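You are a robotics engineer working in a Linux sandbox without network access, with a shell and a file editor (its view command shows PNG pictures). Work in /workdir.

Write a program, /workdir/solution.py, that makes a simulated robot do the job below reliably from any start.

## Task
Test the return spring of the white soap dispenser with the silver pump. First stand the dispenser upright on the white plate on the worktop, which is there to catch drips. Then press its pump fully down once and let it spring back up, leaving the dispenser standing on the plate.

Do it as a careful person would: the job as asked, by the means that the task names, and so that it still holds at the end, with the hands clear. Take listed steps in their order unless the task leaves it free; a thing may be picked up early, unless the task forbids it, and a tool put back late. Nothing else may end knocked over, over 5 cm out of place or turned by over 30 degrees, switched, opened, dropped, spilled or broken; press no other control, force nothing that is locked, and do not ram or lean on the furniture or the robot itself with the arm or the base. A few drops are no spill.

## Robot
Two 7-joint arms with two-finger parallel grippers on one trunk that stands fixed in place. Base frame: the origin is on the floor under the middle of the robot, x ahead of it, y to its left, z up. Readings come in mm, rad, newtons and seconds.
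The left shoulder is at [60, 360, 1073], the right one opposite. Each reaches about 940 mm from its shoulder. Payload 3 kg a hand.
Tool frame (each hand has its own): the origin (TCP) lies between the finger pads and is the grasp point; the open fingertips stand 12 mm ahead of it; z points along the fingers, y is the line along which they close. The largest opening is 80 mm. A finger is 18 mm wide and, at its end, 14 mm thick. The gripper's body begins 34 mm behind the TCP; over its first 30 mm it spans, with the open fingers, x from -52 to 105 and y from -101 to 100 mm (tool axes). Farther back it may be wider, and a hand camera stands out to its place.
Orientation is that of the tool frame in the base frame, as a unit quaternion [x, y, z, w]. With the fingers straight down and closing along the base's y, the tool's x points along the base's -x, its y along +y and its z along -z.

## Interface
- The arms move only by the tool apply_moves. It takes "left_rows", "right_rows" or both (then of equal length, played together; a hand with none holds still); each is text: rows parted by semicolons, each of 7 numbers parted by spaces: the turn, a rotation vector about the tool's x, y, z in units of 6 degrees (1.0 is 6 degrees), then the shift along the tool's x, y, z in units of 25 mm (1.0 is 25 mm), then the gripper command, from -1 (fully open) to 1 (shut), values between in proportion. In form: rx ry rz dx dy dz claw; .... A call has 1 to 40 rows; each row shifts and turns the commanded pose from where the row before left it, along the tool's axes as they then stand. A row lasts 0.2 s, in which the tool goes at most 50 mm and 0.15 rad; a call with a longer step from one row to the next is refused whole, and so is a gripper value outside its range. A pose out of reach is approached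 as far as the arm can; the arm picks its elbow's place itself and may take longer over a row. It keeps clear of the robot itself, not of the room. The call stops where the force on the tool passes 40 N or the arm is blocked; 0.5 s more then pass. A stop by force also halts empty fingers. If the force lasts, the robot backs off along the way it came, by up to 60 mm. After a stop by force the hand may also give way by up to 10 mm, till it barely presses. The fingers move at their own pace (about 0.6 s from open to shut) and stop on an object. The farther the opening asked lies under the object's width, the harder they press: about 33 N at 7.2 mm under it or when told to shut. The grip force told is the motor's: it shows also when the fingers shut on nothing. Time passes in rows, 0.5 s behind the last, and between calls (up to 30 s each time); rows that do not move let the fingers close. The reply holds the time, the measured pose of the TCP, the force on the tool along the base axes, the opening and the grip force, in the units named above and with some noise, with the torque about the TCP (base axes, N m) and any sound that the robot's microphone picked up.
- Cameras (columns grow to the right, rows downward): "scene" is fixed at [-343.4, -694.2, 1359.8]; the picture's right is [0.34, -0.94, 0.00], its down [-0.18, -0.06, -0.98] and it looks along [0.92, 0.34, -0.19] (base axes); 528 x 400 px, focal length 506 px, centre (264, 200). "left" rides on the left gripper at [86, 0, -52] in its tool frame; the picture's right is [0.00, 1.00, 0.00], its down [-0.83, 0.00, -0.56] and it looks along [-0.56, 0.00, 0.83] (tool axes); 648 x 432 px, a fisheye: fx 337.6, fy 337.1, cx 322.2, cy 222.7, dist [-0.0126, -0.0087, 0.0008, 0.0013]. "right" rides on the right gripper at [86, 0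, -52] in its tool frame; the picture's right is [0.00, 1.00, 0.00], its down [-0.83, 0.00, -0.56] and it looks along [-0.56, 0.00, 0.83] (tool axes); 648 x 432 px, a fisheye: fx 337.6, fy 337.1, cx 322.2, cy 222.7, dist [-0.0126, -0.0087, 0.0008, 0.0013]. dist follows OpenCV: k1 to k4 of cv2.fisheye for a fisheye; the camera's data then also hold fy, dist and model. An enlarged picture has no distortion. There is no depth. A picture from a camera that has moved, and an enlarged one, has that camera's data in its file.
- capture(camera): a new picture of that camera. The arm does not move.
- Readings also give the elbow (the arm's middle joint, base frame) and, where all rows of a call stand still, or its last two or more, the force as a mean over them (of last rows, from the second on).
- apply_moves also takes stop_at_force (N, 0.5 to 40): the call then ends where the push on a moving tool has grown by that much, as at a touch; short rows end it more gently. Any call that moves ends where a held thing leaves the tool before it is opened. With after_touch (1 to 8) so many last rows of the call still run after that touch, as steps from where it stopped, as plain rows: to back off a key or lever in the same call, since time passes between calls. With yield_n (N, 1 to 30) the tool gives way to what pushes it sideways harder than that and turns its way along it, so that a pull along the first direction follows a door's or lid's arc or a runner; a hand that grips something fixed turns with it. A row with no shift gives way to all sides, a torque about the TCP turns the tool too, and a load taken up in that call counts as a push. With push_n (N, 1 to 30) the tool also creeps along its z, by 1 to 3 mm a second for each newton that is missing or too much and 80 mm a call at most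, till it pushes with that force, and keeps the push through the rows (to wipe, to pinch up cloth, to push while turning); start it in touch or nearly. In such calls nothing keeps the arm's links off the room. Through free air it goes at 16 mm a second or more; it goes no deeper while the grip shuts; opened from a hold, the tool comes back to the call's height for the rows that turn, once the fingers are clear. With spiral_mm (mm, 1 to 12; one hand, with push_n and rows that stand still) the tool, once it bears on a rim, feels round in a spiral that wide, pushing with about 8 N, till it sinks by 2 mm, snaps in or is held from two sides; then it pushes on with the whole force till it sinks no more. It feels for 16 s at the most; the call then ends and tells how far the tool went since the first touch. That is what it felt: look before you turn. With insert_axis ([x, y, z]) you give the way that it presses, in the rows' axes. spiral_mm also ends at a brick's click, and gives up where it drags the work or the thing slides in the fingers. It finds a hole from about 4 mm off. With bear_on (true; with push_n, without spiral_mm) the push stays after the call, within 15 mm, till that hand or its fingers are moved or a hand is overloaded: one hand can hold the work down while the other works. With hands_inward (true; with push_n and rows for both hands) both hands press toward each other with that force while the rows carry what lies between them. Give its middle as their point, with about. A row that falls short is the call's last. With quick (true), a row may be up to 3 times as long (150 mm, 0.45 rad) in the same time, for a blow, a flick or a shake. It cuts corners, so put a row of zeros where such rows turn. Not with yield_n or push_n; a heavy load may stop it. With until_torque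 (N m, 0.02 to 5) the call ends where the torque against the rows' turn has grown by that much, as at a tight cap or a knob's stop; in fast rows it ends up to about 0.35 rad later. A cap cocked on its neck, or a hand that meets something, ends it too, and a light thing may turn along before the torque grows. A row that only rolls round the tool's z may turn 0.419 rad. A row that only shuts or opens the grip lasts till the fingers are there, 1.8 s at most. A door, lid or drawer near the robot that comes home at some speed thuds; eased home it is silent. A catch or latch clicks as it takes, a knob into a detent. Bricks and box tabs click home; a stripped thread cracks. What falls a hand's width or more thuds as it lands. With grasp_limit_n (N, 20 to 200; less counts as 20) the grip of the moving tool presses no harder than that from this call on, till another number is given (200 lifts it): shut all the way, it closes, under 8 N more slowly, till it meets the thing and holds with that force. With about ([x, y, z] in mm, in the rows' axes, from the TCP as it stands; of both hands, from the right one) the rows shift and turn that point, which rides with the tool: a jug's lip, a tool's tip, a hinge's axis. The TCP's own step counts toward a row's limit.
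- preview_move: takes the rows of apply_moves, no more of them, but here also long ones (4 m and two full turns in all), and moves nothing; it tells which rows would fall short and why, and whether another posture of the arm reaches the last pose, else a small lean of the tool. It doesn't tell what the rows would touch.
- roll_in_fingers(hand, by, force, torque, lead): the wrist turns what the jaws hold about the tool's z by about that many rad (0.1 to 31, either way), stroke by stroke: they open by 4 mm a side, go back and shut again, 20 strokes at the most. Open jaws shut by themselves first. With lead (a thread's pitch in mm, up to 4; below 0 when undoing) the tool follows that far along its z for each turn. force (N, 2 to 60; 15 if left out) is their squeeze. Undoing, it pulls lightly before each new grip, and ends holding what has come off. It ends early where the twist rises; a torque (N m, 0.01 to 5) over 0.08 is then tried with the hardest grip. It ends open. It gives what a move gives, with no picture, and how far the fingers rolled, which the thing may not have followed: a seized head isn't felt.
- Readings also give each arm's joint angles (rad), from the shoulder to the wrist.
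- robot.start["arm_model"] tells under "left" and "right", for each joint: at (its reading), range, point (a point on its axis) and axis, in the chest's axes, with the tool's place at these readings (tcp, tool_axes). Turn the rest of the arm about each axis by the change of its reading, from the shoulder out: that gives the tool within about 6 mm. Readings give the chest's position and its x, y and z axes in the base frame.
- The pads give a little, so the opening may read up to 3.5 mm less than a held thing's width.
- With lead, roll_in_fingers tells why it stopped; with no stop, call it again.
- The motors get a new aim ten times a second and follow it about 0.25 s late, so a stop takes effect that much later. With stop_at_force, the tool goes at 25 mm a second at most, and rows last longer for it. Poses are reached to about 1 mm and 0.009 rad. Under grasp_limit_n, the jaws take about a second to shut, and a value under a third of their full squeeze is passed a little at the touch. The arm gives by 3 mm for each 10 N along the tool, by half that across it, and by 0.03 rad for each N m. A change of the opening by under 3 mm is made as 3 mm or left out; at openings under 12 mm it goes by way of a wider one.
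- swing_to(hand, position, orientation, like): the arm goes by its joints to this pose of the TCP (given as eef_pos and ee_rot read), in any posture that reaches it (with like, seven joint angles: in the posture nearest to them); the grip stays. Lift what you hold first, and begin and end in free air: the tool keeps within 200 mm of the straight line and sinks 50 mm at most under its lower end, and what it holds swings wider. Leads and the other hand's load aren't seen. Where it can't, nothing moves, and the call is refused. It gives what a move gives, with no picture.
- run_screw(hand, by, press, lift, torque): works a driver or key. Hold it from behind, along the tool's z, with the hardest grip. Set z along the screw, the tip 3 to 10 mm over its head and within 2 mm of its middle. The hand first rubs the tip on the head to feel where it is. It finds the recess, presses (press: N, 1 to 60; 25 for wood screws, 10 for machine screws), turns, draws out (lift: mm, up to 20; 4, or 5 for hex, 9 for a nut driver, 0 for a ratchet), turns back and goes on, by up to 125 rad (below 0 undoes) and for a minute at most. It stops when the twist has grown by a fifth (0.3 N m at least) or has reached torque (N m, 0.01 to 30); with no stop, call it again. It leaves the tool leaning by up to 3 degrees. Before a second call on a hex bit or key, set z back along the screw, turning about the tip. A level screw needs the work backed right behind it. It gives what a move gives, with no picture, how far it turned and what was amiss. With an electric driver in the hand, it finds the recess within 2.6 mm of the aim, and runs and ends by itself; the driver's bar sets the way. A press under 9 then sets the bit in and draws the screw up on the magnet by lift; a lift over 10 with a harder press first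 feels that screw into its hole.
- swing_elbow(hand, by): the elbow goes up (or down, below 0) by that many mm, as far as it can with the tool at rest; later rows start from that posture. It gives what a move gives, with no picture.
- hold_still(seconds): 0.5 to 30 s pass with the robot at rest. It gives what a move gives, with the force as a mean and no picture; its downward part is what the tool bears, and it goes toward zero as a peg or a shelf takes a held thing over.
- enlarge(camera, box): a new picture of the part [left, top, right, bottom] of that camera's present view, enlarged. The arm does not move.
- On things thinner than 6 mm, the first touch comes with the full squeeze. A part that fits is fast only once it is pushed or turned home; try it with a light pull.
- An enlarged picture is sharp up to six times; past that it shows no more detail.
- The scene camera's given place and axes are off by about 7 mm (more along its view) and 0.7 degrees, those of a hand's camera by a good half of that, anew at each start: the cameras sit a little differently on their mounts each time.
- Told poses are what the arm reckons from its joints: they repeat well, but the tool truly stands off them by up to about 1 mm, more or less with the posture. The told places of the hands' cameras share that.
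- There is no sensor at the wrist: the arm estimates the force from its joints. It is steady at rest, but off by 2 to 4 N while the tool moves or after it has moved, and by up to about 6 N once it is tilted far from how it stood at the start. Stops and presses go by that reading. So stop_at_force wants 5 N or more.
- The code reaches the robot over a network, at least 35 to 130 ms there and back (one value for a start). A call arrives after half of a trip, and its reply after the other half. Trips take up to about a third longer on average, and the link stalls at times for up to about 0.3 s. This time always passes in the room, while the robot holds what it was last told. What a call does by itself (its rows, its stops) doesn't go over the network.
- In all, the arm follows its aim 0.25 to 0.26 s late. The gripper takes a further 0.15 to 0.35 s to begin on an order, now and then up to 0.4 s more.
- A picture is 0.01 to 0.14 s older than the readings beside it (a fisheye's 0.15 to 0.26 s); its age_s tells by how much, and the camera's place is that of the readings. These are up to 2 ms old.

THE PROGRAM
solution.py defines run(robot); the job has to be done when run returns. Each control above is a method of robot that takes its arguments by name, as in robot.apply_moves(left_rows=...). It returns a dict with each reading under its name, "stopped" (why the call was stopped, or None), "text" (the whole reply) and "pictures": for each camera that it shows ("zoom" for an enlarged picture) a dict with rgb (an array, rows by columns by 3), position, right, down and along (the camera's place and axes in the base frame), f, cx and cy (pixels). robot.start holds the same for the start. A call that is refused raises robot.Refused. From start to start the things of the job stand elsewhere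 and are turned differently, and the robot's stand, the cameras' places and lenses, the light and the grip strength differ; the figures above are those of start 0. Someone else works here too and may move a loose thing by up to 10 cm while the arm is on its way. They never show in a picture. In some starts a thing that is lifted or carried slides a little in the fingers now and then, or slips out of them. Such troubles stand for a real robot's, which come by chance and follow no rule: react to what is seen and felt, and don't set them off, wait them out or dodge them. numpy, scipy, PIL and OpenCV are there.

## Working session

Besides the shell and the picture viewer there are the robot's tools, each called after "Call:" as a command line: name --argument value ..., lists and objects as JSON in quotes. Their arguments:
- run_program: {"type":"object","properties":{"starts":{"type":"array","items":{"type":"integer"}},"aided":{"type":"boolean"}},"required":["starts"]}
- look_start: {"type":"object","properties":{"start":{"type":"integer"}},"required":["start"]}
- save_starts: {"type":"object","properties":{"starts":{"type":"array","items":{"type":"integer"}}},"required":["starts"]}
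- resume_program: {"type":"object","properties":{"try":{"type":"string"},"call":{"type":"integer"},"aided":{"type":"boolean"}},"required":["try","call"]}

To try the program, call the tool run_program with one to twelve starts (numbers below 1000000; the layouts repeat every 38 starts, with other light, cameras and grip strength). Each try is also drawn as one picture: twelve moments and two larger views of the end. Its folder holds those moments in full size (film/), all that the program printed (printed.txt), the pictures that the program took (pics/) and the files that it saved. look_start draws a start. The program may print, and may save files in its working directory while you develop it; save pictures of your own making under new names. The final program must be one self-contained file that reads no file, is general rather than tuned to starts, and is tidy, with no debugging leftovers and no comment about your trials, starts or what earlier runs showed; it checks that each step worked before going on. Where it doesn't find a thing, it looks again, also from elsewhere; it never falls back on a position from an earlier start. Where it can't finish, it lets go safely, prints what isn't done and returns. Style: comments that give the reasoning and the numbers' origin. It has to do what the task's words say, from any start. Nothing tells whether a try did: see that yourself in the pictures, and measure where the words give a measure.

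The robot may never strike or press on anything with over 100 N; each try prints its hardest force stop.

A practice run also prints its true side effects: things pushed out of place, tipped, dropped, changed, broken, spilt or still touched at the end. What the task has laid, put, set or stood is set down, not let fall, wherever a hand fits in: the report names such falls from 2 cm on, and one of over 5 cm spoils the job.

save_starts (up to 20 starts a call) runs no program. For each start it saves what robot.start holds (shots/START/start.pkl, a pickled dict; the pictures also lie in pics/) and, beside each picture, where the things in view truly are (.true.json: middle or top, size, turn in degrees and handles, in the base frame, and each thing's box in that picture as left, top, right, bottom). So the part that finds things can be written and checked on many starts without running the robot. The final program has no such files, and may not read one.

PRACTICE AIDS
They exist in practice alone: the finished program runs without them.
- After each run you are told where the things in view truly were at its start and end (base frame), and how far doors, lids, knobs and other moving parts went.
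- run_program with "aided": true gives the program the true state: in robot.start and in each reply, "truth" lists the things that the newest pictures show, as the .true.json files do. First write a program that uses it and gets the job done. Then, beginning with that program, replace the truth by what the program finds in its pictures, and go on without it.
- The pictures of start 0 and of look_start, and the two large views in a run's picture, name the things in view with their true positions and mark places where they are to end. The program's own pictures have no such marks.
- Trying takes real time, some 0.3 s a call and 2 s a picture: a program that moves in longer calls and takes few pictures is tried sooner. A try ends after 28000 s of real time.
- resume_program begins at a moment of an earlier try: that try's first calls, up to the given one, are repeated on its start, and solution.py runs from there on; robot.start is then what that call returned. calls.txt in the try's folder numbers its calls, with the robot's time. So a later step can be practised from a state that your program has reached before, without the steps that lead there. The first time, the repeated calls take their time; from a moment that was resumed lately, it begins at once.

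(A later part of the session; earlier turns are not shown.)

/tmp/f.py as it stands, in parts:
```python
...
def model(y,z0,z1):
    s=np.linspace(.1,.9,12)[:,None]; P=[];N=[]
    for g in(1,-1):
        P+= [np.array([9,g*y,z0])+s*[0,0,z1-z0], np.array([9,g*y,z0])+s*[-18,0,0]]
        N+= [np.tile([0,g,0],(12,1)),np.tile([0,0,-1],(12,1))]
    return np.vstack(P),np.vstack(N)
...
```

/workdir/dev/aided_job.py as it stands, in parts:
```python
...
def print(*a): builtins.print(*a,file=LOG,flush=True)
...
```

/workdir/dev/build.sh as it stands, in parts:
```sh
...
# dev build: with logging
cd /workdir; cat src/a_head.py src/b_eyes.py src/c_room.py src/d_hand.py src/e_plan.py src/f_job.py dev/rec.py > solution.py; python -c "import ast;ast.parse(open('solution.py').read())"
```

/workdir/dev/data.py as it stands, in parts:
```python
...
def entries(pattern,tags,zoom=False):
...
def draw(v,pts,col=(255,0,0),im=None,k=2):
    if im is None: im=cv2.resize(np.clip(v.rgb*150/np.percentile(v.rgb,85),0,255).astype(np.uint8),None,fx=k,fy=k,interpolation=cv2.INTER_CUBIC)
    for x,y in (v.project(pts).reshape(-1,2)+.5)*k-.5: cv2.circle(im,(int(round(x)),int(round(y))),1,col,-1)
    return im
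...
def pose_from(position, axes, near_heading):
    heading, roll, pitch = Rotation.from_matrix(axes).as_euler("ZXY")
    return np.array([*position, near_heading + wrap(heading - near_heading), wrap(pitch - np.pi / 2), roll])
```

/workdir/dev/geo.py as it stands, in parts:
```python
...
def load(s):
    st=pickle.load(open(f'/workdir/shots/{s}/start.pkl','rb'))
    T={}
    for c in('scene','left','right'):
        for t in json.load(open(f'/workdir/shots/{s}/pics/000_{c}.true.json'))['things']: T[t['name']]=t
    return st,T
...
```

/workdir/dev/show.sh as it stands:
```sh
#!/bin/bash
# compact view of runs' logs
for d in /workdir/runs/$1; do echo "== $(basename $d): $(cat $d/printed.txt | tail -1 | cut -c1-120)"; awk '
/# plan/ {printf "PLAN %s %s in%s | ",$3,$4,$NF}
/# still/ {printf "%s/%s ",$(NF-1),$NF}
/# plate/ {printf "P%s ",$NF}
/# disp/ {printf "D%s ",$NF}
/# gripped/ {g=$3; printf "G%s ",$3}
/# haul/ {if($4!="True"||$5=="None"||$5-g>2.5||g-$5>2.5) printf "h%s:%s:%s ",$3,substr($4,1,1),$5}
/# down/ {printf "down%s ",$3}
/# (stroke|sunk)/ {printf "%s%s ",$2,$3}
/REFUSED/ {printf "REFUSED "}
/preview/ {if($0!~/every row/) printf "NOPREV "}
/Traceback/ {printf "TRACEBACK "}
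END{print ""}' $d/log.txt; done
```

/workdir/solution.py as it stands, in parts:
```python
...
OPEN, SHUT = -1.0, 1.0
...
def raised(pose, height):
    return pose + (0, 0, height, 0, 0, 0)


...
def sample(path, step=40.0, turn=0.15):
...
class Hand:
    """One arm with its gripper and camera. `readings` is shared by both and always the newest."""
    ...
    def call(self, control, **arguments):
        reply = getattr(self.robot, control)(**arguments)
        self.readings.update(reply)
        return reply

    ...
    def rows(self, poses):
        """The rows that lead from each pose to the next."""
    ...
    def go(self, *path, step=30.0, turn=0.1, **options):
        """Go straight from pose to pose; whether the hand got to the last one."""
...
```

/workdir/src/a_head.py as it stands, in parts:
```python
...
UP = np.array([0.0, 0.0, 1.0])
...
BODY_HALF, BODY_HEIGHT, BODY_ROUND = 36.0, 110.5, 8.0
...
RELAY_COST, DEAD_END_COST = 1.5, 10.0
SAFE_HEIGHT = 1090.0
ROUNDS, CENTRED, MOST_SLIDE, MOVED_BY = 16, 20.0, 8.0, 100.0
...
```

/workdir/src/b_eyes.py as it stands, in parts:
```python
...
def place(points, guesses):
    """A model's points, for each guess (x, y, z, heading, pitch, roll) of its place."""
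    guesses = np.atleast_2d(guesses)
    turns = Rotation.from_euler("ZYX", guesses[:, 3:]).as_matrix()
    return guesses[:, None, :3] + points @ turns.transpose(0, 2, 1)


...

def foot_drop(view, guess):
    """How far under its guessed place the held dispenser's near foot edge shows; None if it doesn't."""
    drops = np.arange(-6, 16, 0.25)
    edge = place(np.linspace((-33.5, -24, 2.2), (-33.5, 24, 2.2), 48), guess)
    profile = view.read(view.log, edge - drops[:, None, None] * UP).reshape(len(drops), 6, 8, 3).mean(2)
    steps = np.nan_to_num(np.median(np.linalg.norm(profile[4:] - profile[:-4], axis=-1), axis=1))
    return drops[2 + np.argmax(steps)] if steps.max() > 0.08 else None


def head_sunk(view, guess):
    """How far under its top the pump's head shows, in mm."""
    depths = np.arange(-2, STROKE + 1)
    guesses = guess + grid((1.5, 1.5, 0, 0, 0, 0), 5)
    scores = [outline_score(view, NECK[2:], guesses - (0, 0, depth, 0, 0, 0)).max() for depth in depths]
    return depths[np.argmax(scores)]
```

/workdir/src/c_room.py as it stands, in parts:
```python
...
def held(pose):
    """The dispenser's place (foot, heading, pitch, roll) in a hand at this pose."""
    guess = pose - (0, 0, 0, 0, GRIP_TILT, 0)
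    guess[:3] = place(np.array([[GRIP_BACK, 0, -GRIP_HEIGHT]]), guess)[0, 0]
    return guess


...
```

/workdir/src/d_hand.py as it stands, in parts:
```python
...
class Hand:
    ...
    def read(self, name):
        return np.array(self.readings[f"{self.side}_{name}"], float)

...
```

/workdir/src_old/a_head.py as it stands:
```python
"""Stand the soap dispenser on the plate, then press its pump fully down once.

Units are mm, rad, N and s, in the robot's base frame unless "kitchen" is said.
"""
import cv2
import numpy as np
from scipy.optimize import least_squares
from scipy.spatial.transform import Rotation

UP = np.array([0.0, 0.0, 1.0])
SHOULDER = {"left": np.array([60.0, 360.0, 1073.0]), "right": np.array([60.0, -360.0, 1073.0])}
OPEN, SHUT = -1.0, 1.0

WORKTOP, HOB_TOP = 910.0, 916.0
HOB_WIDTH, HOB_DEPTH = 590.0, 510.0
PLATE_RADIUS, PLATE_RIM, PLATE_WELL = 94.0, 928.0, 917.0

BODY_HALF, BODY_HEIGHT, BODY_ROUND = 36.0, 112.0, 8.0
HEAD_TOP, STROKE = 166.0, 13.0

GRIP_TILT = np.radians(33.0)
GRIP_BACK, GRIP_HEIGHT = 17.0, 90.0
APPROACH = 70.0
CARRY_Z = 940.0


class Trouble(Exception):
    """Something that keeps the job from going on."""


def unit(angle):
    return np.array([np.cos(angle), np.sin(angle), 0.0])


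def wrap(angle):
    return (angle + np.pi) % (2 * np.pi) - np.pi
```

```bash
cd /workdir; dev/show.sh '013*' | sed -E 's#([0-9.]+/[0-9.]+ ){4,}#... #g' | cut -c1-420; grep -n "haul" runs/013_start48/log.txt | tail -1; sed -n '/# haul 1[89]/,$p' runs/013_start48/log.txt | grep -v captu | cut -c1-150 | head -34
```

```text
== 013_start1: Done: the dispenser stands on the plate; its pump was pressed once and sprang back.
P0.61 D0.53 D0.53 0.53/0.16 PLAN right 0.72 in20.00 | ... G0.00 down916.48 P0.49 D0.36 D0.47 0.48/0.14 0.52/0.15 stroke13.04 sunk-1.00 P0.49 D0.40 D0.48 
== 013_start48: Not done: standing the dispenser on the plate and pressing the pump: the dispenser isn't seen standing.
P0.72 D0.48 D0.55 0.56/0.20 PLAN left 2.53 in-65.00 | ... G-0.75 h3:T:15.25 P0.70 D0.39 D0.56 0.57/0.19 PLAN left 2.25 in-65.00 | ... G-1.00 h23:T:12.00 P0.44 D0.06 D0.15 D0.13 D0.18 D0.11 D0.12 D0.13 D0.16 D0.12 D0.12 D0.12 D0.04 D0.09 D0.07 D0.06 D0.17 D0.16 D0.13 D0.13 D0.00 D0.00 D0.15 D0.22 D0.31 D0.25 D0.00 D0.06 D0.07 D0.18 D0.20 D0.09 D0.15 D0.06 D0.17 D0.16 D0.22 D0.17 D0.00 D0.25 D0.22 D0.11 D0.25 D0.22 D0.
== 013_start49: Done: the dispenser stands on the plate; its pump was pressed once and sprang back.
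P0.71 D0.25 D0.26 D0.30 D0.47 0.58/0.16 PLAN right 4.39 in20.00 | ... G0.00 h3:T:None P0.71 D0.46 D0.58 0.60/0.17 PLAN right 4.37 in20.00 | ... G0.50 h1:T:None P0.71 D0.46 D0.59 0.59/0.17 PLAN right 4.36 in20.00 | ... G0.00 down909.89 P0.72 D0.41 D0.60 0.60/0.26 PLAN left 2.54 in-65.00 | ... G0.00 down917.14 P0.55 D0.50 D0.51 0.46/0.17 0.48/0.15 stroke13.44 sunk-1.00 P0.56 D0.52 D0.51 
== 013_start50: Done: the dispenser stands on the plate; its pump was pressed once and sprang back.
P0.64 D0.35 D0.50 0.49/0.17 PLAN left 2.94 in-40.00 | ... G0.50 down917.49 P0.50 D0.42 D0.48 0.48/0.15 0.50/0.14 stroke13.44 sunk0.00 P0.50 D0.38 D0.49 
== 013_start78: Done: the dispenser stands on the plate; its pump was pressed once and sprang back.
P0.67 D0.24 D0.52 0.53/0.16 PLAN left 1.87 in-40.00 | ... G1.00 h23:F:1.50 P0.68 D0.50 D0.52 0.53/0.16 PLAN left 1.57 in20.00 | ... G1.25 down916.54 P0.52 D0.50 D0.58 0.46/0.14 0.51/0.15 stroke13.14 sunk-2.00 P0.51 D0.46 D0.57 
== 013_start79: Done: the dispenser stands on the plate; its pump was pressed once and sprang back.
P0.71 D0.37 D0.52 0.52/0.21 PLAN right 3.63 in20.00 | 0.49/0.16 0.50/0.22 0.06/0.29 P0.73 D0.11 D0.27 D0.56 0.51/0.15 PLAN right 3.64 in20.00 | ... G0.75 down915.96 P0.75 D0.64 D0.72 0.71/0.20 PLAN left 1.52 in-65.00 | ... G2.00 down917.59 P0.58 D0.48 D0.57 0.36/0.13 0.43/0.14 stroke13.49 sunk-2.00 P0.57 D0.47 D0.56 
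169:  # haul 23 True 12.00 -1.00
  # haul 18 True -1.50 -1.00
100 apply 139.6 l [357.7, 566.8, 1014.5] F [-0.5, 0.8, -4.3] gap 72.0 | D [355.0, 586.0, 994.0] 99.0 0 P [170.0, 729.0] pump -0.0  
  # haul 19 True 0.00 -1.00
102 apply 141.4 l [329.2, 591.3, 1015.7] F [-0.4, -0.2, -4.9] gap 72.0 | D [324.0, 610.0, 996.0] 105.0 0 P [170.0, 729.0] pump -0.0  
  # haul 20 True 0.00 -1.00
104 apply 143.2 l [300.4, 615.1, 1028.0] F [-0.2, 0.7, -4.2] gap 72.0 | D [293.0, 633.0, 1008.0] 112.0 0 P [170.0, 729.0] pump -0.0  
  # haul 21 True -0.75 -1.00
106 apply 145.0 l [271.4, 640.3, 1027.8] F [-0.6, -0.4, -3.7] gap 72.0 | D [262.0, 657.0, 1008.0] 119.0 0 P [170.0, 729.0] pump -0.0  
  # haul 22 True 0.25 -1.00
108 apply 146.8 l [243.2, 665.4, 1028.1] F [-0.9, 0.9, -4.0] gap 72.0 | D [232.0, 681.0, 1008.0] 126.0 0 P [170.0, 729.0] pump -0.0  
  # haul 23 True 12.00 -1.00
110 apply 149.4 l [244.3, 664.5, 1007.0] F [-0.5, 0.9, 1.4] gap 72.0 | D [233.0, 680.0, 987.0] 126.0 0 P [173.0, 727.0] pump -0.0 stopped in row 10 (l
111 apply 152.0 l [244.3, 664.5, 1007.1] F [-0.8, 0.3, 1.1] gap 80.0 | D [208.0, 702.0, 987.0] 139.0 11 P [171.0, 729.0] pump -0.0  
112 apply 153.6 l [242.1, 665.8, 1012.8] F [1.1, 0.5, 1.9] gap 80.0 | D [208.0, 702.0, 987.0] 139.0 11 P [171.0, 729.0] pump -0.0  
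113 apply 156.2 l [241.8, 665.6, 1012.7] F [0.4, 0.7, 1.2] gap 0.0 | D [217.0, 724.0, 987.0] 160.0 11 P [173.0, 729.0] pump -0.0  
114 apply 163.1 l [444.1, 494.7, 1016.9] F [-0.3, 0.9, 1.3] gap 0.0 | D [217.0, 724.0, 987.0] 160.0 11 P [173.0, 729.0] pump -0.0  
115 apply 165.5 l [444.1, 494.4, 996.6] F [0.9, 0.4, 1.9] gap 0.0 | D [217.0, 724.0, 987.0] 160.0 11 P [173.0, 729.0] pump -0.0  
116 apply 167.8 l [444.2, 494.3, 996.6] F [0.9, 0.4, 1.9] gap 80.0 | D [217.0, 724.0, 987.0] 160.0 11 P [173.0, 729.0] pump -0.0  
117 apply 170.4 l [435.1, 436.5, 1034.7] F [0.9, 1.5, 1.4] gap 80.0 | D [217.0, 724.0, 987.0] 160.0 11 P [173.0, 729.0] pump -0.0  
118 apply 172.5 l [433.1, 427.6, 1125.9] F [0.2, 0.9, 0.5] gap 80.0 | D [217.0, 724.0, 987.0] 160.0 11 P [173.0, 729.0] pump -0.0  
119 swing 175.0 l [699.6, 277.0, 1204.9] F [0.2, 0.5, 0.9] gap 80.0 | D [217.0, 724.0, 987.0] 160.0 11 P [173.0, 729.0] pump -0.0  
120 swing 178.2 l [549.1, 190.2, 1374.0] F [0.9, 1.4, 0.7] gap 80.0 | D [217.0, 724.0, 987.0] 160.0 11 P [173.0, 729.0] pump -0.0  
121 swing 181.2 l [198.5, 613.9, 1230.0] F [-0.2, 0.5, 0.8] gap 80.0 | D [217.0, 724.0, 987.0] 160.0 11 P [173.0, 729.0] pump -0.0  
  # plate [174.24, 726.24, 917.0] 0.44
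123 swing 185.0 l [316.7, 507.4, 1229.6] F [0.3, 0.5, 1.5] gap 80.0 | D [217.0, 724.0, 987.0] 160.0 11 P [173.0, 729.0] pump -0.0  
  # disp [434.0, 498.8, 916.0, 42.0, 0.0, 0.0] 0.06
  # disp [392.5, 865.9, 910.0, -7.6, 0.0, 0.0] 0.15
  # disp [1195.9, -22.3, 910.0, -34.4, 0.0, 0.0] 0.13
  # disp [890.0, 88.0, 910.0, -29.3, 0.0, 0.0] 0.18
  # disp [1218.6, -33.4, 910.0, -33.3, 0.0, 0.0] 0.11
125 swing 189.6 l [356.8, 416.8, 1229.2] F [0.1, -0.1, -0.3] gap 80.0 | D [217.0, 724.0, 987.0] 160.0 11 P [173.0, 729.0] pump -0.0  
  # disp [443.5, 524.9, 916.0, -45.5, 0.0, 0.0] 0.12
  # disp [185.3, 708.1, 917.0, 22.3, 0.0, 0.0] 0.13
  # disp [208.4, 720.5, 917.0, -13.7, 0.0, 0.0] 0.16
```

```bash
cd /workdir; f() { grep -B$2 -A$3 -E "$4" runs/$1/log.txt | grep -v captu | sed -E 's/ P \[[^]]*\] pump [-0-9.]*//; s/apply //' | cut -c1-125; }; f 013_start48 5 3 "haul 3 True 15"; f 013_start49 8 3 "haul [13] True None"; f 013_start78 3 4 "haul 23 False"; grep -E "^110 " runs/013_start48/log.txt | cut -c150-400
```

```text
27 44.3 l [861.1, 168.0, 1016.1] F [1.5, 0.8, -3.5] gap 72.0 | D [875.0, 179.0, 995.0] 40.0 0  
  # haul 2 True -0.25 -0.75
29 46.6 l [830.2, 192.1, 1017.9] F [4.2, -0.2, 4.7] gap 72.8 | D [844.0, 203.0, 980.0] 40.0 0  
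  # haul 3 True 15.25 -0.75
31 47.8 l [830.2, 192.2, 1018.0] F [2.2, -0.1, -1.8] gap 72.8 | D [844.0, 203.0, 980.0] 40.0 0 stopped in row 3 (left hand): 
32 49.8 l [830.2, 192.2, 1017.9] F [1.9, 0.2, 0.7] gap 80.0 | D [844.0, 203.0, 980.0] 40.0 0  
33 52.0 l [831.3, 192.1, 1001.5] F [1.2, 1.7, 0.7] gap 80.0 | D [844.0, 203.0, 980.0] 40.0 0  
27 50.9 r [852.4, -96.8, 1014.5] F [3.0, 0.5, -5.0] gap 72.3 | D [859.0, -82.0, 993.0] 66.0 1  
  # haul 1 True 0.50 0.00
29 52.7 r [840.0, -60.8, 1016.2] F [1.2, -0.8, -5.7] gap 72.3 | D [848.0, -46.0, 994.0] 63.0 0  
  # haul 2 True 0.75 0.00
31 55.0 r [828.6, -25.8, 1018.3] F [3.0, -3.2, 2.0] gap 72.0 | D [835.0, -15.0, 974.0] 62.0 0  
  # haul 3 True None 0.00
33 56.3 r [828.5, -25.2, 1018.3] F [1.8, -2.3, -1.5] gap 72.0 | D [835.0, -15.0, 974.0] 62.0 0 stopped in row 4 (right hand):
34 58.5 r [828.2, -24.4, 1018.3] F [2.9, -0.9, -1.7] gap 80.1 | D [834.0, -15.0, 974.0] 62.0 0  
35 60.8 r [800.1, -76.0, 1057.1] F [1.5, -0.8, 0.1] gap 80.1 | D [834.0, -15.0, 974.0] 62.0 0  
--
  # close 2
  # still [834.6, -14.4, 910.0, 63.1, 0.0, 0.0] 0.41 0.18
58 108.1 r [826.0, -30.0, 995.8] F [3.2, -0.6, 0.1] gap 80.1 | D [834.0, -15.0, 974.0] 62.0 0  
59 110.2 r [827.0, -29.8, 995.7] F [1.4, -1.1, -0.5] gap 72.0 | D [835.0, -15.0, 974.0] 63.0 0  
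  # gripped 0.50
61 112.5 r [825.8, -29.7, 1016.7] F [1.2, -0.3, 0.9] gap 72.0 | D [834.0, -16.0, 974.0] 63.0 0  
  # haul 1 True None 0.50
63 113.7 r [826.2, -29.5, 1016.7] F [2.0, 0.3, -1.7] gap 72.0 | D [834.0, -16.0, 974.0] 63.0 0 stopped in row 3 (right hand):
64 115.8 r [826.2, -29.5, 1016.7] F [2.0, 0.8, 0.3] gap 80.1 | D [834.0, -16.0, 974.0] 63.0 0  
65 118.2 r [799.3, -81.3, 1055.0] F [2.7, -0.5, -0.2] gap 80.1 | D [834.0, -16.0, 974.0] 63.0 0  
  # haul 22 True 1.25 1.00
69 80.4 l [345.0, 656.1, 1021.5] F [-1.7, -2.5, -7.4] gap 72.2 | D [347.0, 673.0, 999.0] 172.0 0  
  # haul 23 False 1.50 1.00
71 81.3 l [345.1, 656.1, 1021.5] F [-1.8, -2.4, -7.5] gap 72.2 | D [347.0, 673.0, 999.0] 172.0 0  
72 84.5 l [345.1, 656.1, 1021.5] F [-1.8, -2.5, -7.2] gap 72.2 | D [347.0, 673.0, 999.0] 172.0 0  
73 86.6 l [345.1, 656.1, 1021.5] F [-2.5, -0.8, -1.1] gap 79.9 | D [344.0, 669.0, 974.0] 173.0 0  
74 87.4 l [345.1, 656.1, 1021.5] F [-2.5, -0.6, -1.3] gap 79.9 | D [344.0, 669.0, 974.0] 173.0 0  
left hand): the force on the tool changed by as much as was asked; the commanded pose now lies on the row's line, as far along as the tool got 
```

```bash
cd /workdir; python - <<'E'
exec(open('/workdir/dev/data.py').read())
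L=pickle.load(open('/workdir/runs/013_start78/log.pkl','rb'))
for e in L:
    if 58<e['n']<72: print(e['n'],e['read']['left_joint angles'],e['read']['left_eef_pos'],e['read']['left_elbow'])
st=L[0]['read']; pickle.dump({k:st[k] for k in ('arm_model','chest position','chest axes')},open('/workdir/dev/model.pkl','wb'))
ims=[]
for pat,ns in (('013_start48',(28,30,107,109)),('013_start49',(30,32))):
  for e in entries(pat,('haul',)):
    if e['n'] in ns: ims.append(draw(e['view'],e['D'][None,:3],k=1)[:,110:540])
cv2.imwrite('/tmp/s.png',cv2.resize(np.vstack([np.hstack(ims[:3]),np.hstack(ims[3:])]),None,fx=.8,fy=.8)[...,::-1])
E
sed -n '/# haul 21/,$p' runs/013_start78/log.txt | grep -v captu | sed -n '2,4p;8,14p' | cut -c1-90
```

```text
60 [-2.349, 0.799, 2.03, 2.78, -2.03, 1.108, 1.981] [476.4, 551.9, 1015.3] [-27.8, 555.0, 1319.8]
62 [-2.403, 0.876, 2.028, 2.815, -2.016, 1.203, 1.962] [450.2, 577.7, 1014.3] [-52.9, 562.2, 1303.1]
64 [-2.484, 0.944, 2.044, 2.855, -2.012, 1.279, 1.958] [420.8, 600.2, 1015.1] [-80.0, 561.0, 1289.1]
66 [-2.667, 0.848, 2.149, 2.878, -1.951, 1.203, 2.018] [390.5, 622.2, 1014.9] [-92.9, 516.0, 1316.1]
68 [-2.81, 0.81, 2.218, 2.89, -1.894, 1.171, 2.039] [361.2, 643.4, 1014.8] [-103.1, 486.2, 1327.0]
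70 [-2.864, 0.833, 2.241, 2.894, -1.869, 1.197, 2.023] [345.0, 656.1, 1021.5] [-113.9, 477.1, 1324.0]
67 apply 79.1 l [361.2, 643.4, 1014.8] F [-1.9, -1.4, -6.8] gap 72.2 | D [364.0, 660.0, 99
  # haul 22 True 1.25 1.00
69 apply 80.4 l [345.0, 656.1, 1021.5] F [-1.7, -2.5, -7.4] gap 72.2 | D [347.0, 673.0, 99
73 apply 86.6 l [345.1, 656.1, 1021.5] F [-2.5, -0.8, -1.1] gap 79.9 | D [344.0, 669.0, 97
74 apply 87.4 l [345.1, 656.1, 1021.5] F [-2.5, -0.6, -1.3] gap 79.9 | D [344.0, 669.0, 97
75 apply 90.0 l [335.3, 588.0, 1150.8] F [-1.6, 0.5, -2.0] gap 79.9 | D [344.0, 669.0, 974
76 swing 92.2 l [363.1, 334.5, 1395.4] F [-0.5, 2.8, -2.0] gap 79.9 | D [344.0, 669.0, 974
77 swing 96.5 l [365.6, 377.0, 1363.7] F [-2.2, -0.5, -2.2] gap 79.9 | D [344.0, 669.0, 97
78 swing 99.6 l [124.1, 672.8, 1230.3] F [-3.5, -0.8, -1.8] gap 79.9 | D [344.0, 669.0, 97
  # plate [207.5, 773.89, 917.0] 0.68
```

View /tmp/s.png

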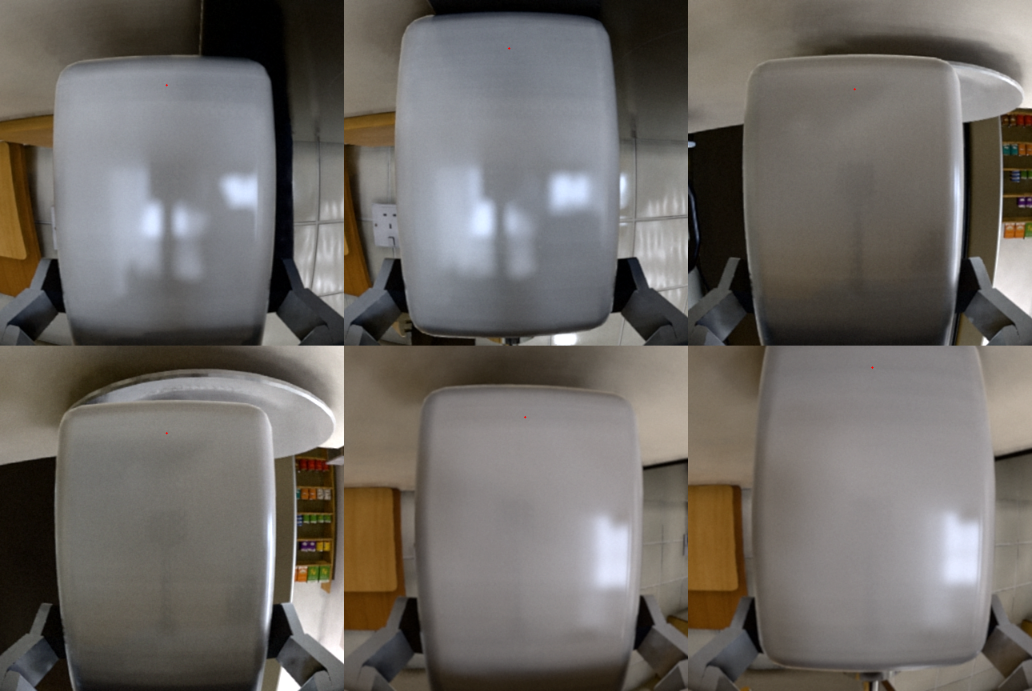

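```bash
cd /workdir; cat > dev/exp2.py <<'E'


def run(robot):
    import pickle
    robot.start.update(pickle.loads(MODEL))
    readings=dict(robot.start); h=Hand.__new__(Hand); h.robot,h.readings,h.side,h.claw=robot,readings,'left',SHUT
    def show(tag,r=None): print(tag,h.read('eef_pos'),h.read('joint angles'),(readings['text'].split('\n')[0] if r is None else r)[:230])
    p=h.pose
    show('prev',robot.preview_move(**h.rows(sample([p,raised(p,-20)],3)))['text'])
    h.go(raised(p,-8),step=3); show('down')
    h.go(p+(16,-13,0,0,0,0),step=12); show('back')
    h.call('swing_elbow',hand='left',by=-30); show('elbow')
    h.go(raised(h.pose,-8),step=3); show('down')
E
python - <<'E'
import pickle
m=open('/workdir/dev/model.pkl','rb').read()
src=''.join(open(f'/workdir/src/{f}.py').read() for f in('a_head','b_eyes','c_room','d_hand'))
open('/workdir/solution.py','w').write(src+f'\nMODEL={m!r}\n'+open('/workdir/dev/exp2.py').read())
exec(open('/workdir/dev/data.py').read())
for e in pickle.load(open('/workdir/runs/013_start78/log.pkl','rb')):
    if 22<e['n']<60 and e['n']%4==0: print(e['n'],e['read']['left_joint angles'][:4],e['read']['left_elbow'])
E
```

```text
24 [-0.12, 0.623, 0.548, 1.676] [305.1, 345.9, 1289.0]
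28 [-0.152, 0.557, 0.52, 1.716] [291.0, 354.0, 1303.9]
32 [-0.22, 0.522, 0.482, 1.747] [284.0, 370.9, 1311.0]
36 [-0.271, 0.511, 0.433, 1.747] [280.9, 384.9, 1311.9]
40 [-0.34, 0.333, 0.422, 1.967] [235.9, 386.0, 1346.8]
44 [-1.045, 0.309, 1.093, 2.192] [190.0, 438.0, 1363.0]
48 [-1.614, 0.367, 1.592, 2.386] [137.1, 474.9, 1369.0]
52 [-1.906, 0.632, 1.819, 2.564] [80.0, 547.2, 1339.8]
56 [-2.145, 0.719, 1.944, 2.688] [24.1, 558.1, 1330.9]
```

Call:
resume_program --try "013_start78" --call 70

```text
start 78: the program ran to its end; ended at 86 s after 5 calls; force stops 0; side effects: soap is still touched; picture: runs/014_start78/film.png
truly, at the start (base frame, mm): soap dispenser middle [767.0, 47.0, 974.0], turned 73.0 degrees; side plate middle [206.0, 774.0, 919.0], turned 45.0 degrees; soap pump middle [779.0, 44.0, 1067.0], slid to -0.0 (shut 0.0, open 13.0); front left ring key middle [465.0, 468.0, 916.0], slid to -0.0 (shut 0.0, open 2.0); front right ring key middle [501.0, 433.0, 916.0], slid to -0.0 (shut 0.0, open 2.0); back left ring key middle [536.0, 397.0, 916.0], slid to -0.0 (shut 0.0, open 2.0)
truly, at the end (base frame, mm): soap dispenser middle [363.0, 660.0, 991.0], turned 172.0 degrees; side plate middle [206.0, 774.0, 919.0], turned 45.0 degrees; soap pump middle [366.0, 673.0, 1084.0], slid to -0.0 (shut 0.0, open 13.0); kettle drawer middle [287.0, 784.0, 793.0], slid to 0.0 (shut 0.0, open 404.0); oven function dial middle [335.0, 432.0, 783.0], turned to 0.0 degrees (shut 0.0, open 180.0); back left ring key middle [536.0, 397.0, 916.0], slid to -0.0 (shut 0.0, open 2.0); glass kettle middle [426.0, 994.0, 1032.0], turned -53.0 degrees; kettle base middle [444.0, 970.0, 918.0], turned -53.0 degrees; kettle lid middle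 [445.0, 969.0, 1138.0], turned to -0.0 degrees (shut 0.0, open 80.0); back right ring key middle [571.0, 362.0, 916.0], slid to -0.0 (shut 0.0, open 2.0); kettle cord middle [580.0, 956.0, 944.0]; kettle plug middle [592.0, 994.0, 1070.0], turned -45.0 degrees; hob minus key middle [628.0, 305.0, 916.0], slid to -0.0 (shut 0.0, open 2.0); microwave plug middle [544.0, 1042.0, 1070.0], turned -45.0 degrees
truly, parts that move: soap pump slides from 0 (shut) to 13 (open) mm: -0 at the start, -0 to -0 on the way, -0 at the end; front left ring key slides from 0 (shut) to 2 (open) mm: -0 at the start, -0 to -0 on the way, -0 at the end; front right ring key slides from 0 (shut) to 2 (open) mm: -0 at the start, -0 to -0 on the way, -0 at the end; back left ring key slides from 0 (shut) to 2 (open) mm: -0 at the start, -0 to -0 on the way, -0 at the end; kettle lid turns from 0 (shut) to 80 (open) degrees: -0 at the start, -0 to -0 on the way, -0 at the end; back right ring key slides from 0 (shut) to 2 (open) mm: -0 at the start, -0 to -0 on the way, -0 at the end; hob minus key slides from 0 (shut) to 2 (open) mm: -0 at the start, -0 to -0 on the way, -0 at the end; hob plus key slides from 0 (shut) to 2 (open) mm: -0 at the start, -0 to -0 on the way, -0 at the end
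prev [ 344.8  656.  1021.6] [-2.864  0.833  2.241  2.894 -1.869  1.197  2.023] every row is in reach
down [ 344.9  656.  1021.6] [-2.862  0.833  2.241  2.894 -1.869  1.197  2.023] time: 82.1
back [ 361.4  642.6 1021.2] [-2.742  0.834  2.213  2.873 -1.843  1.276  2.053] time: 83.5
elbow [ 361.4  642.5 1021.2] [-2.704  0.876  2.18   2.876 -1.861  1.323  2.04 ] time: 84.4
down [ 361.8  643.3 1013.5] [-2.712  0.84   2.171  2.876 -1.873  1.292  2.066] time: 86.0
```

```bash
cd /workdir; python - <<'E'
s=open('src/b_eyes.py').read()
a=s.index('def foot_drop('); b=s.index('def head_sunk')
s=s[:a]+'''def body_drop(view, guess, last=None):
    """How far under its guessed place the held body shows; None if it doesn't show.

    The camera faces the body from 70 mm. It sees the foot's edge up to a drop of about 15 mm, and
    the top's edge from there on. Edges of the room (the plate's rim) may show just beyond the foot's,
    so the one where it was last, or else the innermost, is taken.
    """
    drops = np.arange(-14, 34, 0.25)

    def sharpness(height):
        edge = place(np.linspace((-33.3, -24, height), (-33.3, 24, height), 48), guess)
        profile = view.read(view.log, edge - drops[:, None, None] * UP).reshape(len(drops), 6, 8, 3).mean(2)
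        steps = np.median(np.linalg.norm(profile[4:] - profile[:-4], axis=-1), axis=1)
        return np.pad(np.nan_to_num(steps), 2)

    top, foot = sharpness(BODY_HEIGHT - 2), sharpness(2)
    DEBUG[:] = top, foot, drops
    if top.max() > SHARP_TOP:
        return drops[np.argmax(top)]
    if foot.max() < SHARP:
        return None
    near = np.abs(drops - last) < 1.6 if last is not None else drops > np.inf
    if not np.any(foot[near] >= SHARP):
        near = drops < drops[np.argmax(foot >= SHARP)] + 6
    return drops[np.argmax(foot * near)]


DEBUG = []


'''+s[b:]
open('src/b_eyes.py','w').write(s)
s=open('src/a_head.py').read()
s=s.replace("SAFE_HEIGHT =","SHARP, SHARP_TOP = 0.1, 0.2\nSAFE_HEIGHT =")
open('src/a_head.py','w').write(s)
E
cat > dev/t_slide.py <<'E'
exec(open('/workdir/dev/data.py').read())
F=[];T=[];E=[];I=[]
for e in entries(sys.argv[1],('gripped','haul')):
    r=e['read']; s=e['side']; p=pose_from(np.array(r[s+'_eef_pos']),Rotation.from_quat(r[s+'_ee_rot']).as_matrix(),0); g=held(p)
    if e['tag']=='gripped': last=None
    d=body_drop(e['view'],g,last); top,foot,drops=DEBUG; true=g[2]-e['D'][2]
    if e['tag']=='gripped': base=d-true
    last=d
    if true<5:
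        F.append(foot[np.abs(drops-base)<2.5].max()); T.append(top.max()); I.append(foot[drops<base-6].max())
        if d is not None: E.append(d-base-true)
    if true>=5 or d is None or abs(d-base-true)>2.5: print(e['name'],e['n'],'true %.0f'%true,'got',None if d is None else round(d-base,1),'top %.2f foot %.2f'%(top.max(),foot.max()))
print(len(F),'foot',np.sort(F)[:6],'top',np.sort(T)[-8:],'inner',np.sort(I)[-6:],'err',np.std(E))
E
python dev/t_slide.py '01[23]*'
```

```text
012_start39 31 true -1 got -16.8 top 0.19 foot 1.24
012_start39 37 true -1 got -6.3 top 0.29 foot 1.48
012_start39 39 true -0 got -17.3 top 0.20 foot 1.71
012_start39 57 true -0 got -4.8 top 0.23 foot 1.38
012_start39 59 true -0 got -17.1 top 0.19 foot 1.41
012_start39 67 true 0 got -3.1 top 0.20 foot 0.80
012_start39 69 true 0 got -4.3 top 0.29 foot 0.46
012_start39 71 true 0 got -5.8 top 0.20 foot 1.45
012_start39 73 true -0 got -6.1 top 0.16 foot 0.73
012_start39 75 true -1 got -16.1 top 0.15 foot 0.77
012_start39 77 true 0 got -16.3 top 0.16 foot 0.59
012_start41 38 true 0 got -2.8 top 0.20 foot 1.71
012_start41 40 true 1 got -2.3 top 0.20 foot 1.78
012_start41 46 true -0 got -19.1 top 0.17 foot 2.32
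012_start41 50 true -0 got -19.3 top 0.17 foot 2.18
012_start41 89 true 0 got -14.7 top 0.15 foot 2.26
012_start41 103 true 0 got -14.0 top 0.18 foot 1.33
012_start41 105 true 1 got -14.2 top 0.16 foot 0.45
012_start41 107 true 1 got 5.5 top 0.25 foot 0.94
012_start41 109 true 0 got -13.7 top 0.20 foot 0.86
012_start51 28 true -0 got 14.1 top 0.30 foot 0.88
012_start51 32 true -0 got 17.1 top 0.22 foot 1.92
012_start51 34 true 0 got 18.3 top 0.25 foot 1.94
012_start51 36 true 0 got 19.1 top 0.22 foot 1.05
012_start51 38 true 0 got 11.6 top 0.32 foot 1.12
012_start51 42 true -0 got 11.1 top 0.29 foot 1.33
012_start51 44 true 0 got 17.3 top 0.31 foot 1.41
012_start51 46 true 1 got 11.3 top 0.24 foot 1.36
012_start51 48 true -0 got 16.8 top 0.30 foot 1.33
012_start51 50 true 0 got 12.6 top 0.28 foot 1.52
012_start51 52 true -0 got 11.1 top 0.30 foot 1.41
012_start51 54 true -0 got 12.1 top 0.34 foot 1.55
012_start51 56 true 0 got 12.3 top 0.38 foot 1.57
012_start51 84 true 1 got 4.3 top 0.31 foot 1.53
012_start51 88 true -0 got 2.8 top 0.39 foot 1.51
012_start51 92 true -1 got 2.8 top 0.38 foot 1.22
012_start51 94 true -1 got -3.2 top 0.28 foot 0.79
012_start51 98 true -1 got -4.2 top 0.25 foot 0.37
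012_start51 100 true -0 got -5.5 top 0.29 foot 0.27
012_start51 102 true -1 got -6.7 top 0.19 foot 1.99
012_start51 104 true -1 got -5.2 top 0.20 foot 0.63
012_start51 108 true -1 got -15.7 top 0.14 foot 0.51
012_start56 42 true 0 got -12.6 top 0.18 foot 1.02
012_start56 44 true -0 got 3.9 top 0.23 foot 0.96
012_start56 46 true -0 got -2.9 top 0.22 foot 0.82
012_start56 48 true 1 got -12.6 top 0.14 foot 0.93
012_start56 54 true 0 got -4.4 top 0.26 foot 0.77
012_start56 58 true 1 got -3.1 top 0.25 foot 0.81
012_start56 64 true 1 got -3.1 top 0.25 foot 1.45
012_start56 66 true 1 got -3.9 top 0.22 foot 1.47
012_start56 68 true 1 got -13.6 top 0.19 foot 1.42
012_start56 72 true 1 got -2.4 top 0.21 foot 1.68
012_start56 74 true 0 got -13.4 top 0.19 foot 1.65
012_start56 78 true 1 got -10.4 top 0.22 foot 2.04
012_start56 114 true 0 got -17.4 top 0.20 foot 2.09
012_start56 124 true 0 got -4.4 top 0.23 foot 0.66
012_start60 56 true 0 got -15.0 top 0.19 foot 1.74
012_start60 112 true -1 got -14.4 top 0.19 foot 1.13
012_start60 122 true -1 got -14.7 top 0.20 foot 0.93
013_start1 31 true -0 got -18.1 top 0.20 foot 1.16
013_start1 33 true -0 got -18.1 top 0.19 foot 1.09
013_start1 35 true -1 got 3.4 top 0.22 foot 1.40
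013_start1 37 true 0 got -18.9 top 0.20 foot 1.64
013_start1 39 true -0 got -18.6 top 0.19 foot 1.69
013_start1 41 true -0 got -18.4 top 0.15 foot 1.87
013_start1 43 true -0 got -18.6 top 0.14 foot 1.89
013_start1 45 true -0 got -18.9 top 0.15 foot 1.86
013_start1 47 true -0 got -18.9 top 0.17 foot 1.77
013_start1 59 true -0 got -18.6 top 0.15 foot 1.42
013_start1 61 true -0 got -18.9 top 0.17 foot 1.27
013_start1 69 true 0 got -18.6 top 0.17 foot 0.83
013_start1 71 true 0 got -2.9 top 0.21 foot 0.51
013_start1 73 true 1 got -3.6 top 0.16 foot 1.50
013_start1 75 true -0 got -4.1 top 0.17 foot 0.61
013_start1 77 true 0 got -17.4 top 0.19 foot 0.65
013_start1 79 true -0 got -17.4 top 0.16 foot 0.68
013_start48 30 true 16 got -3.3 top 0.75 foot 1.92
013_start48 95 true -2 got -19.3 top 0.19 foot 1.42
013_start48 103 true -2 got -5.3 top 0.29 foot 0.85
013_start48 107 true -2 got -17.8 top 0.15 foot 1.76
013_start48 109 true -2 got -4.6 top 0.34 foot 0.54
013_start49 32 true 22 got 1.5 top 0.30 foot 0.02
013_start49 62 true 21 got -0.2 top 0.45 foot 0.04
013_start49 98 true -0 got -5.5 top 0.32 foot 1.16
013_start49 140 true -0 got -17.6 top 0.19 foot 1.94
013_start49 142 true -0 got -17.3 top 0.20 foot 2.09
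013_start49 144 true -0 got -17.3 top 0.19 foot 2.24
013_start49 160 true -0 got -3.8 top 0.23 foot 1.21
013_start49 162 true -0 got -4.1 top 0.23 foot 0.81
013_start49 164 true -0 got -5.1 top 0.29 foot 0.87
013_start49 166 true 1 got -4.1 top 0.27 foot 1.11
013_start49 168 true -0 got -2.8 top 0.31 foot 0.62
013_start49 170 true 0 got -18.1 top 0.16 foot 1.74
013_start49 172 true 1 got -18.3 top 0.15 foot 0.56
013_start49 174 true 0 got -17.8 top 0.19 foot 1.06
013_start50 38 true -0 got -18.2 top 0.16 foot 1.96
013_start50 40 true 0 got -18.4 top 0.19 foot 1.96
013_start50 42 true 1 got -17.9 top 0.20 foot 2.05
013_start50 46 true 0 got -17.9 top 0.17 foot 2.18
013_start50 48 true -0 got -17.9 top 0.18 foot 2.29
013_start50 50 true 0 got -18.2 top 0.13 foot 2.32
013_start50 52 true -0 got -18.4 top 0.20 foot 2.28
013_start50 54 true 0 got -2.9 top 0.33 foot 2.32
013_start50 56 true -0 got -17.9 top 0.15 foot 2.35
013_start50 58 true 0 got -18.2 top 0.17 foot 2.27
013_start50 60 true 1 got -18.4 top 0.16 foot 1.68
013_start50 64 true 1 got -17.9 top 0.13 foot 0.36
013_start50 66 true -0 got -18.2 top 0.14 foot 0.59
013_start50 68 true 0 got -17.9 top 0.16 foot 1.35
013_start50 70 true 0 got -17.9 top 0.16 foot 1.15
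013_start50 72 true -0 got -18.4 top 0.16 foot 1.32
013_start50 74 true -0 got -18.2 top 0.14 foot 1.09
013_start78 26 true -0 got -5.3 top 0.26 foot 1.21
013_start78 28 true 0 got -3.6 top 0.31 foot 1.21
013_start78 40 true 0 got -2.6 top 0.28 foot 1.41
013_start78 42 true 0 got -3.1 top 0.22 foot 1.53
013_start78 44 true -0 got -5.1 top 0.38 foot 1.63
013_start78 48 true -0 got -4.1 top 0.23 foot 1.64
013_start78 54 true -0 got -2.6 top 0.28 foot 1.68
013_start78 60 true 0 got -7.1 top 0.28 foot 1.22
013_start78 66 true 0 got -6.1 top 0.26 foot 0.85
013_start78 68 true -0 got -6.8 top 0.28 foot 1.19
013_start78 70 true 1 got -16.1 top 0.19 foot 0.47
013_start78 103 true 0 got 16.3 top 0.24 foot 0.44
013_start78 105 true -0 got 16.1 top 0.28 foot 0.75
013_start78 107 true 0 got 12.8 top 0.26 foot 1.46
013_start78 109 true 0 got 15.1 top 0.26 foot 0.98
013_start78 111 true 0 got 14.6 top 0.33 foot 0.83
013_start79 107 true 1 got -10.3 top 0.17 foot 2.29
013_start79 117 true 1 got 3.9 top 0.33 foot 1.48
013_start79 127 true 1 got -9.8 top 0.15 foot 1.21
358 foot [0. 0. 0. 0. 0. 0.] top [0.47 0.47 0.48 0.48 0.49 0.51 0.57 0.58] inner [2.35 2.38 2.39 2.41 2.44 2.49] err 7.479382040183805
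```

```bash
cd /workdir; python - <<'E'
s=open('src/b_eyes.py').read()
a=s.index('def body_drop('); b=s.index('def head_sunk')
s=s[:a]+'''def foot_drop(view, guess, last=np.nan):
    """How far under its guessed place the held body's near foot edge shows; None if it doesn't.

    It leaves the picture at a drop of about 15 mm. An edge of the room, such as the plate's rim, may
    show more sharply just beyond it, so an edge where the foot was `last` seen goes first.
    """
    drops = np.arange(-8, 20, 0.25)
    edge = place(np.linspace((-33.5, -24, 2.2), (-33.5, 24, 2.2), 48), guess)
    profile = view.read(view.log, edge - drops[:, None, None] * UP).reshape(len(drops), 6, 8, 3).mean(2)
    steps = np.nan_to_num(np.median(np.linalg.norm(profile[4:] - profile[:-4], axis=-1), axis=1))
    DEBUG[:] = steps, drops[2:-2]
    for candidates in (steps * (np.abs(drops[2:-2] - last) < 1.6), steps):
        if candidates.max() > SHARP:
            return drops[2 + np.argmax(candidates)]
    return None


DEBUG = []


'''+s[b:]
open('src/b_eyes.py','w').write(s)
s=open('src/a_head.py').read()
s=s.replace("SHARP, SHARP_TOP = 0.1, 0.2","SHARP = 0.1")
open('src/a_head.py','w').write(s)
E
cat > dev/t_slide.py <<'E'
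exec(open('/workdir/dev/data.py').read())
F=[];B=[];E=[];I=[];out=[]
for e in entries(sys.argv[1],('gripped','haul')):
    r=e['read']; s=e['side']; p=pose_from(np.array(r[s+'_eef_pos']),Rotation.from_quat(r[s+'_ee_rot']).as_matrix(),0); g=held(p)
    if e['tag']=='gripped': first=np.nan
    d=foot_drop(e['view'],g,first); foot,drops=DEBUG; true=g[2]-e['D'][2]
    if e['tag']=='gripped': base=d-true; first=d; B.append(d)
    if true<5:
        F.append(foot[np.abs(drops-first)<1.6].max()); I.append(foot[drops<base-6].max(initial=0))
        if d is not None: E.append(d-base-true)
    if true>=5 or d is None or abs(d-base-true)>3: out.append(f"{e['name']} {e['n']} true {true:.0f} got {None if d is None else round(d-base,1)} foot {foot.max():.2f}")
print(*out[:15],sep='\n'); print(len(F),'foot',np.sort(F)[:6],'inner',np.sort(I)[-6:],'err',np.std(E),'base',min(B),max(B))
E
python dev/t_slide.py '01[23]*'
```

```text
013_start48 30 true 16 got 15.7 foot 1.92
013_start49 32 true 22 got None foot 0.02
013_start49 62 true 21 got None foot 0.04
358 foot [0.27 0.32 0.33 0.36 0.38 0.38] inner [0.18 0.2  0.21 0.22 0.23 0.27] err 0.7867278827041453 base -1.0 2.25
```

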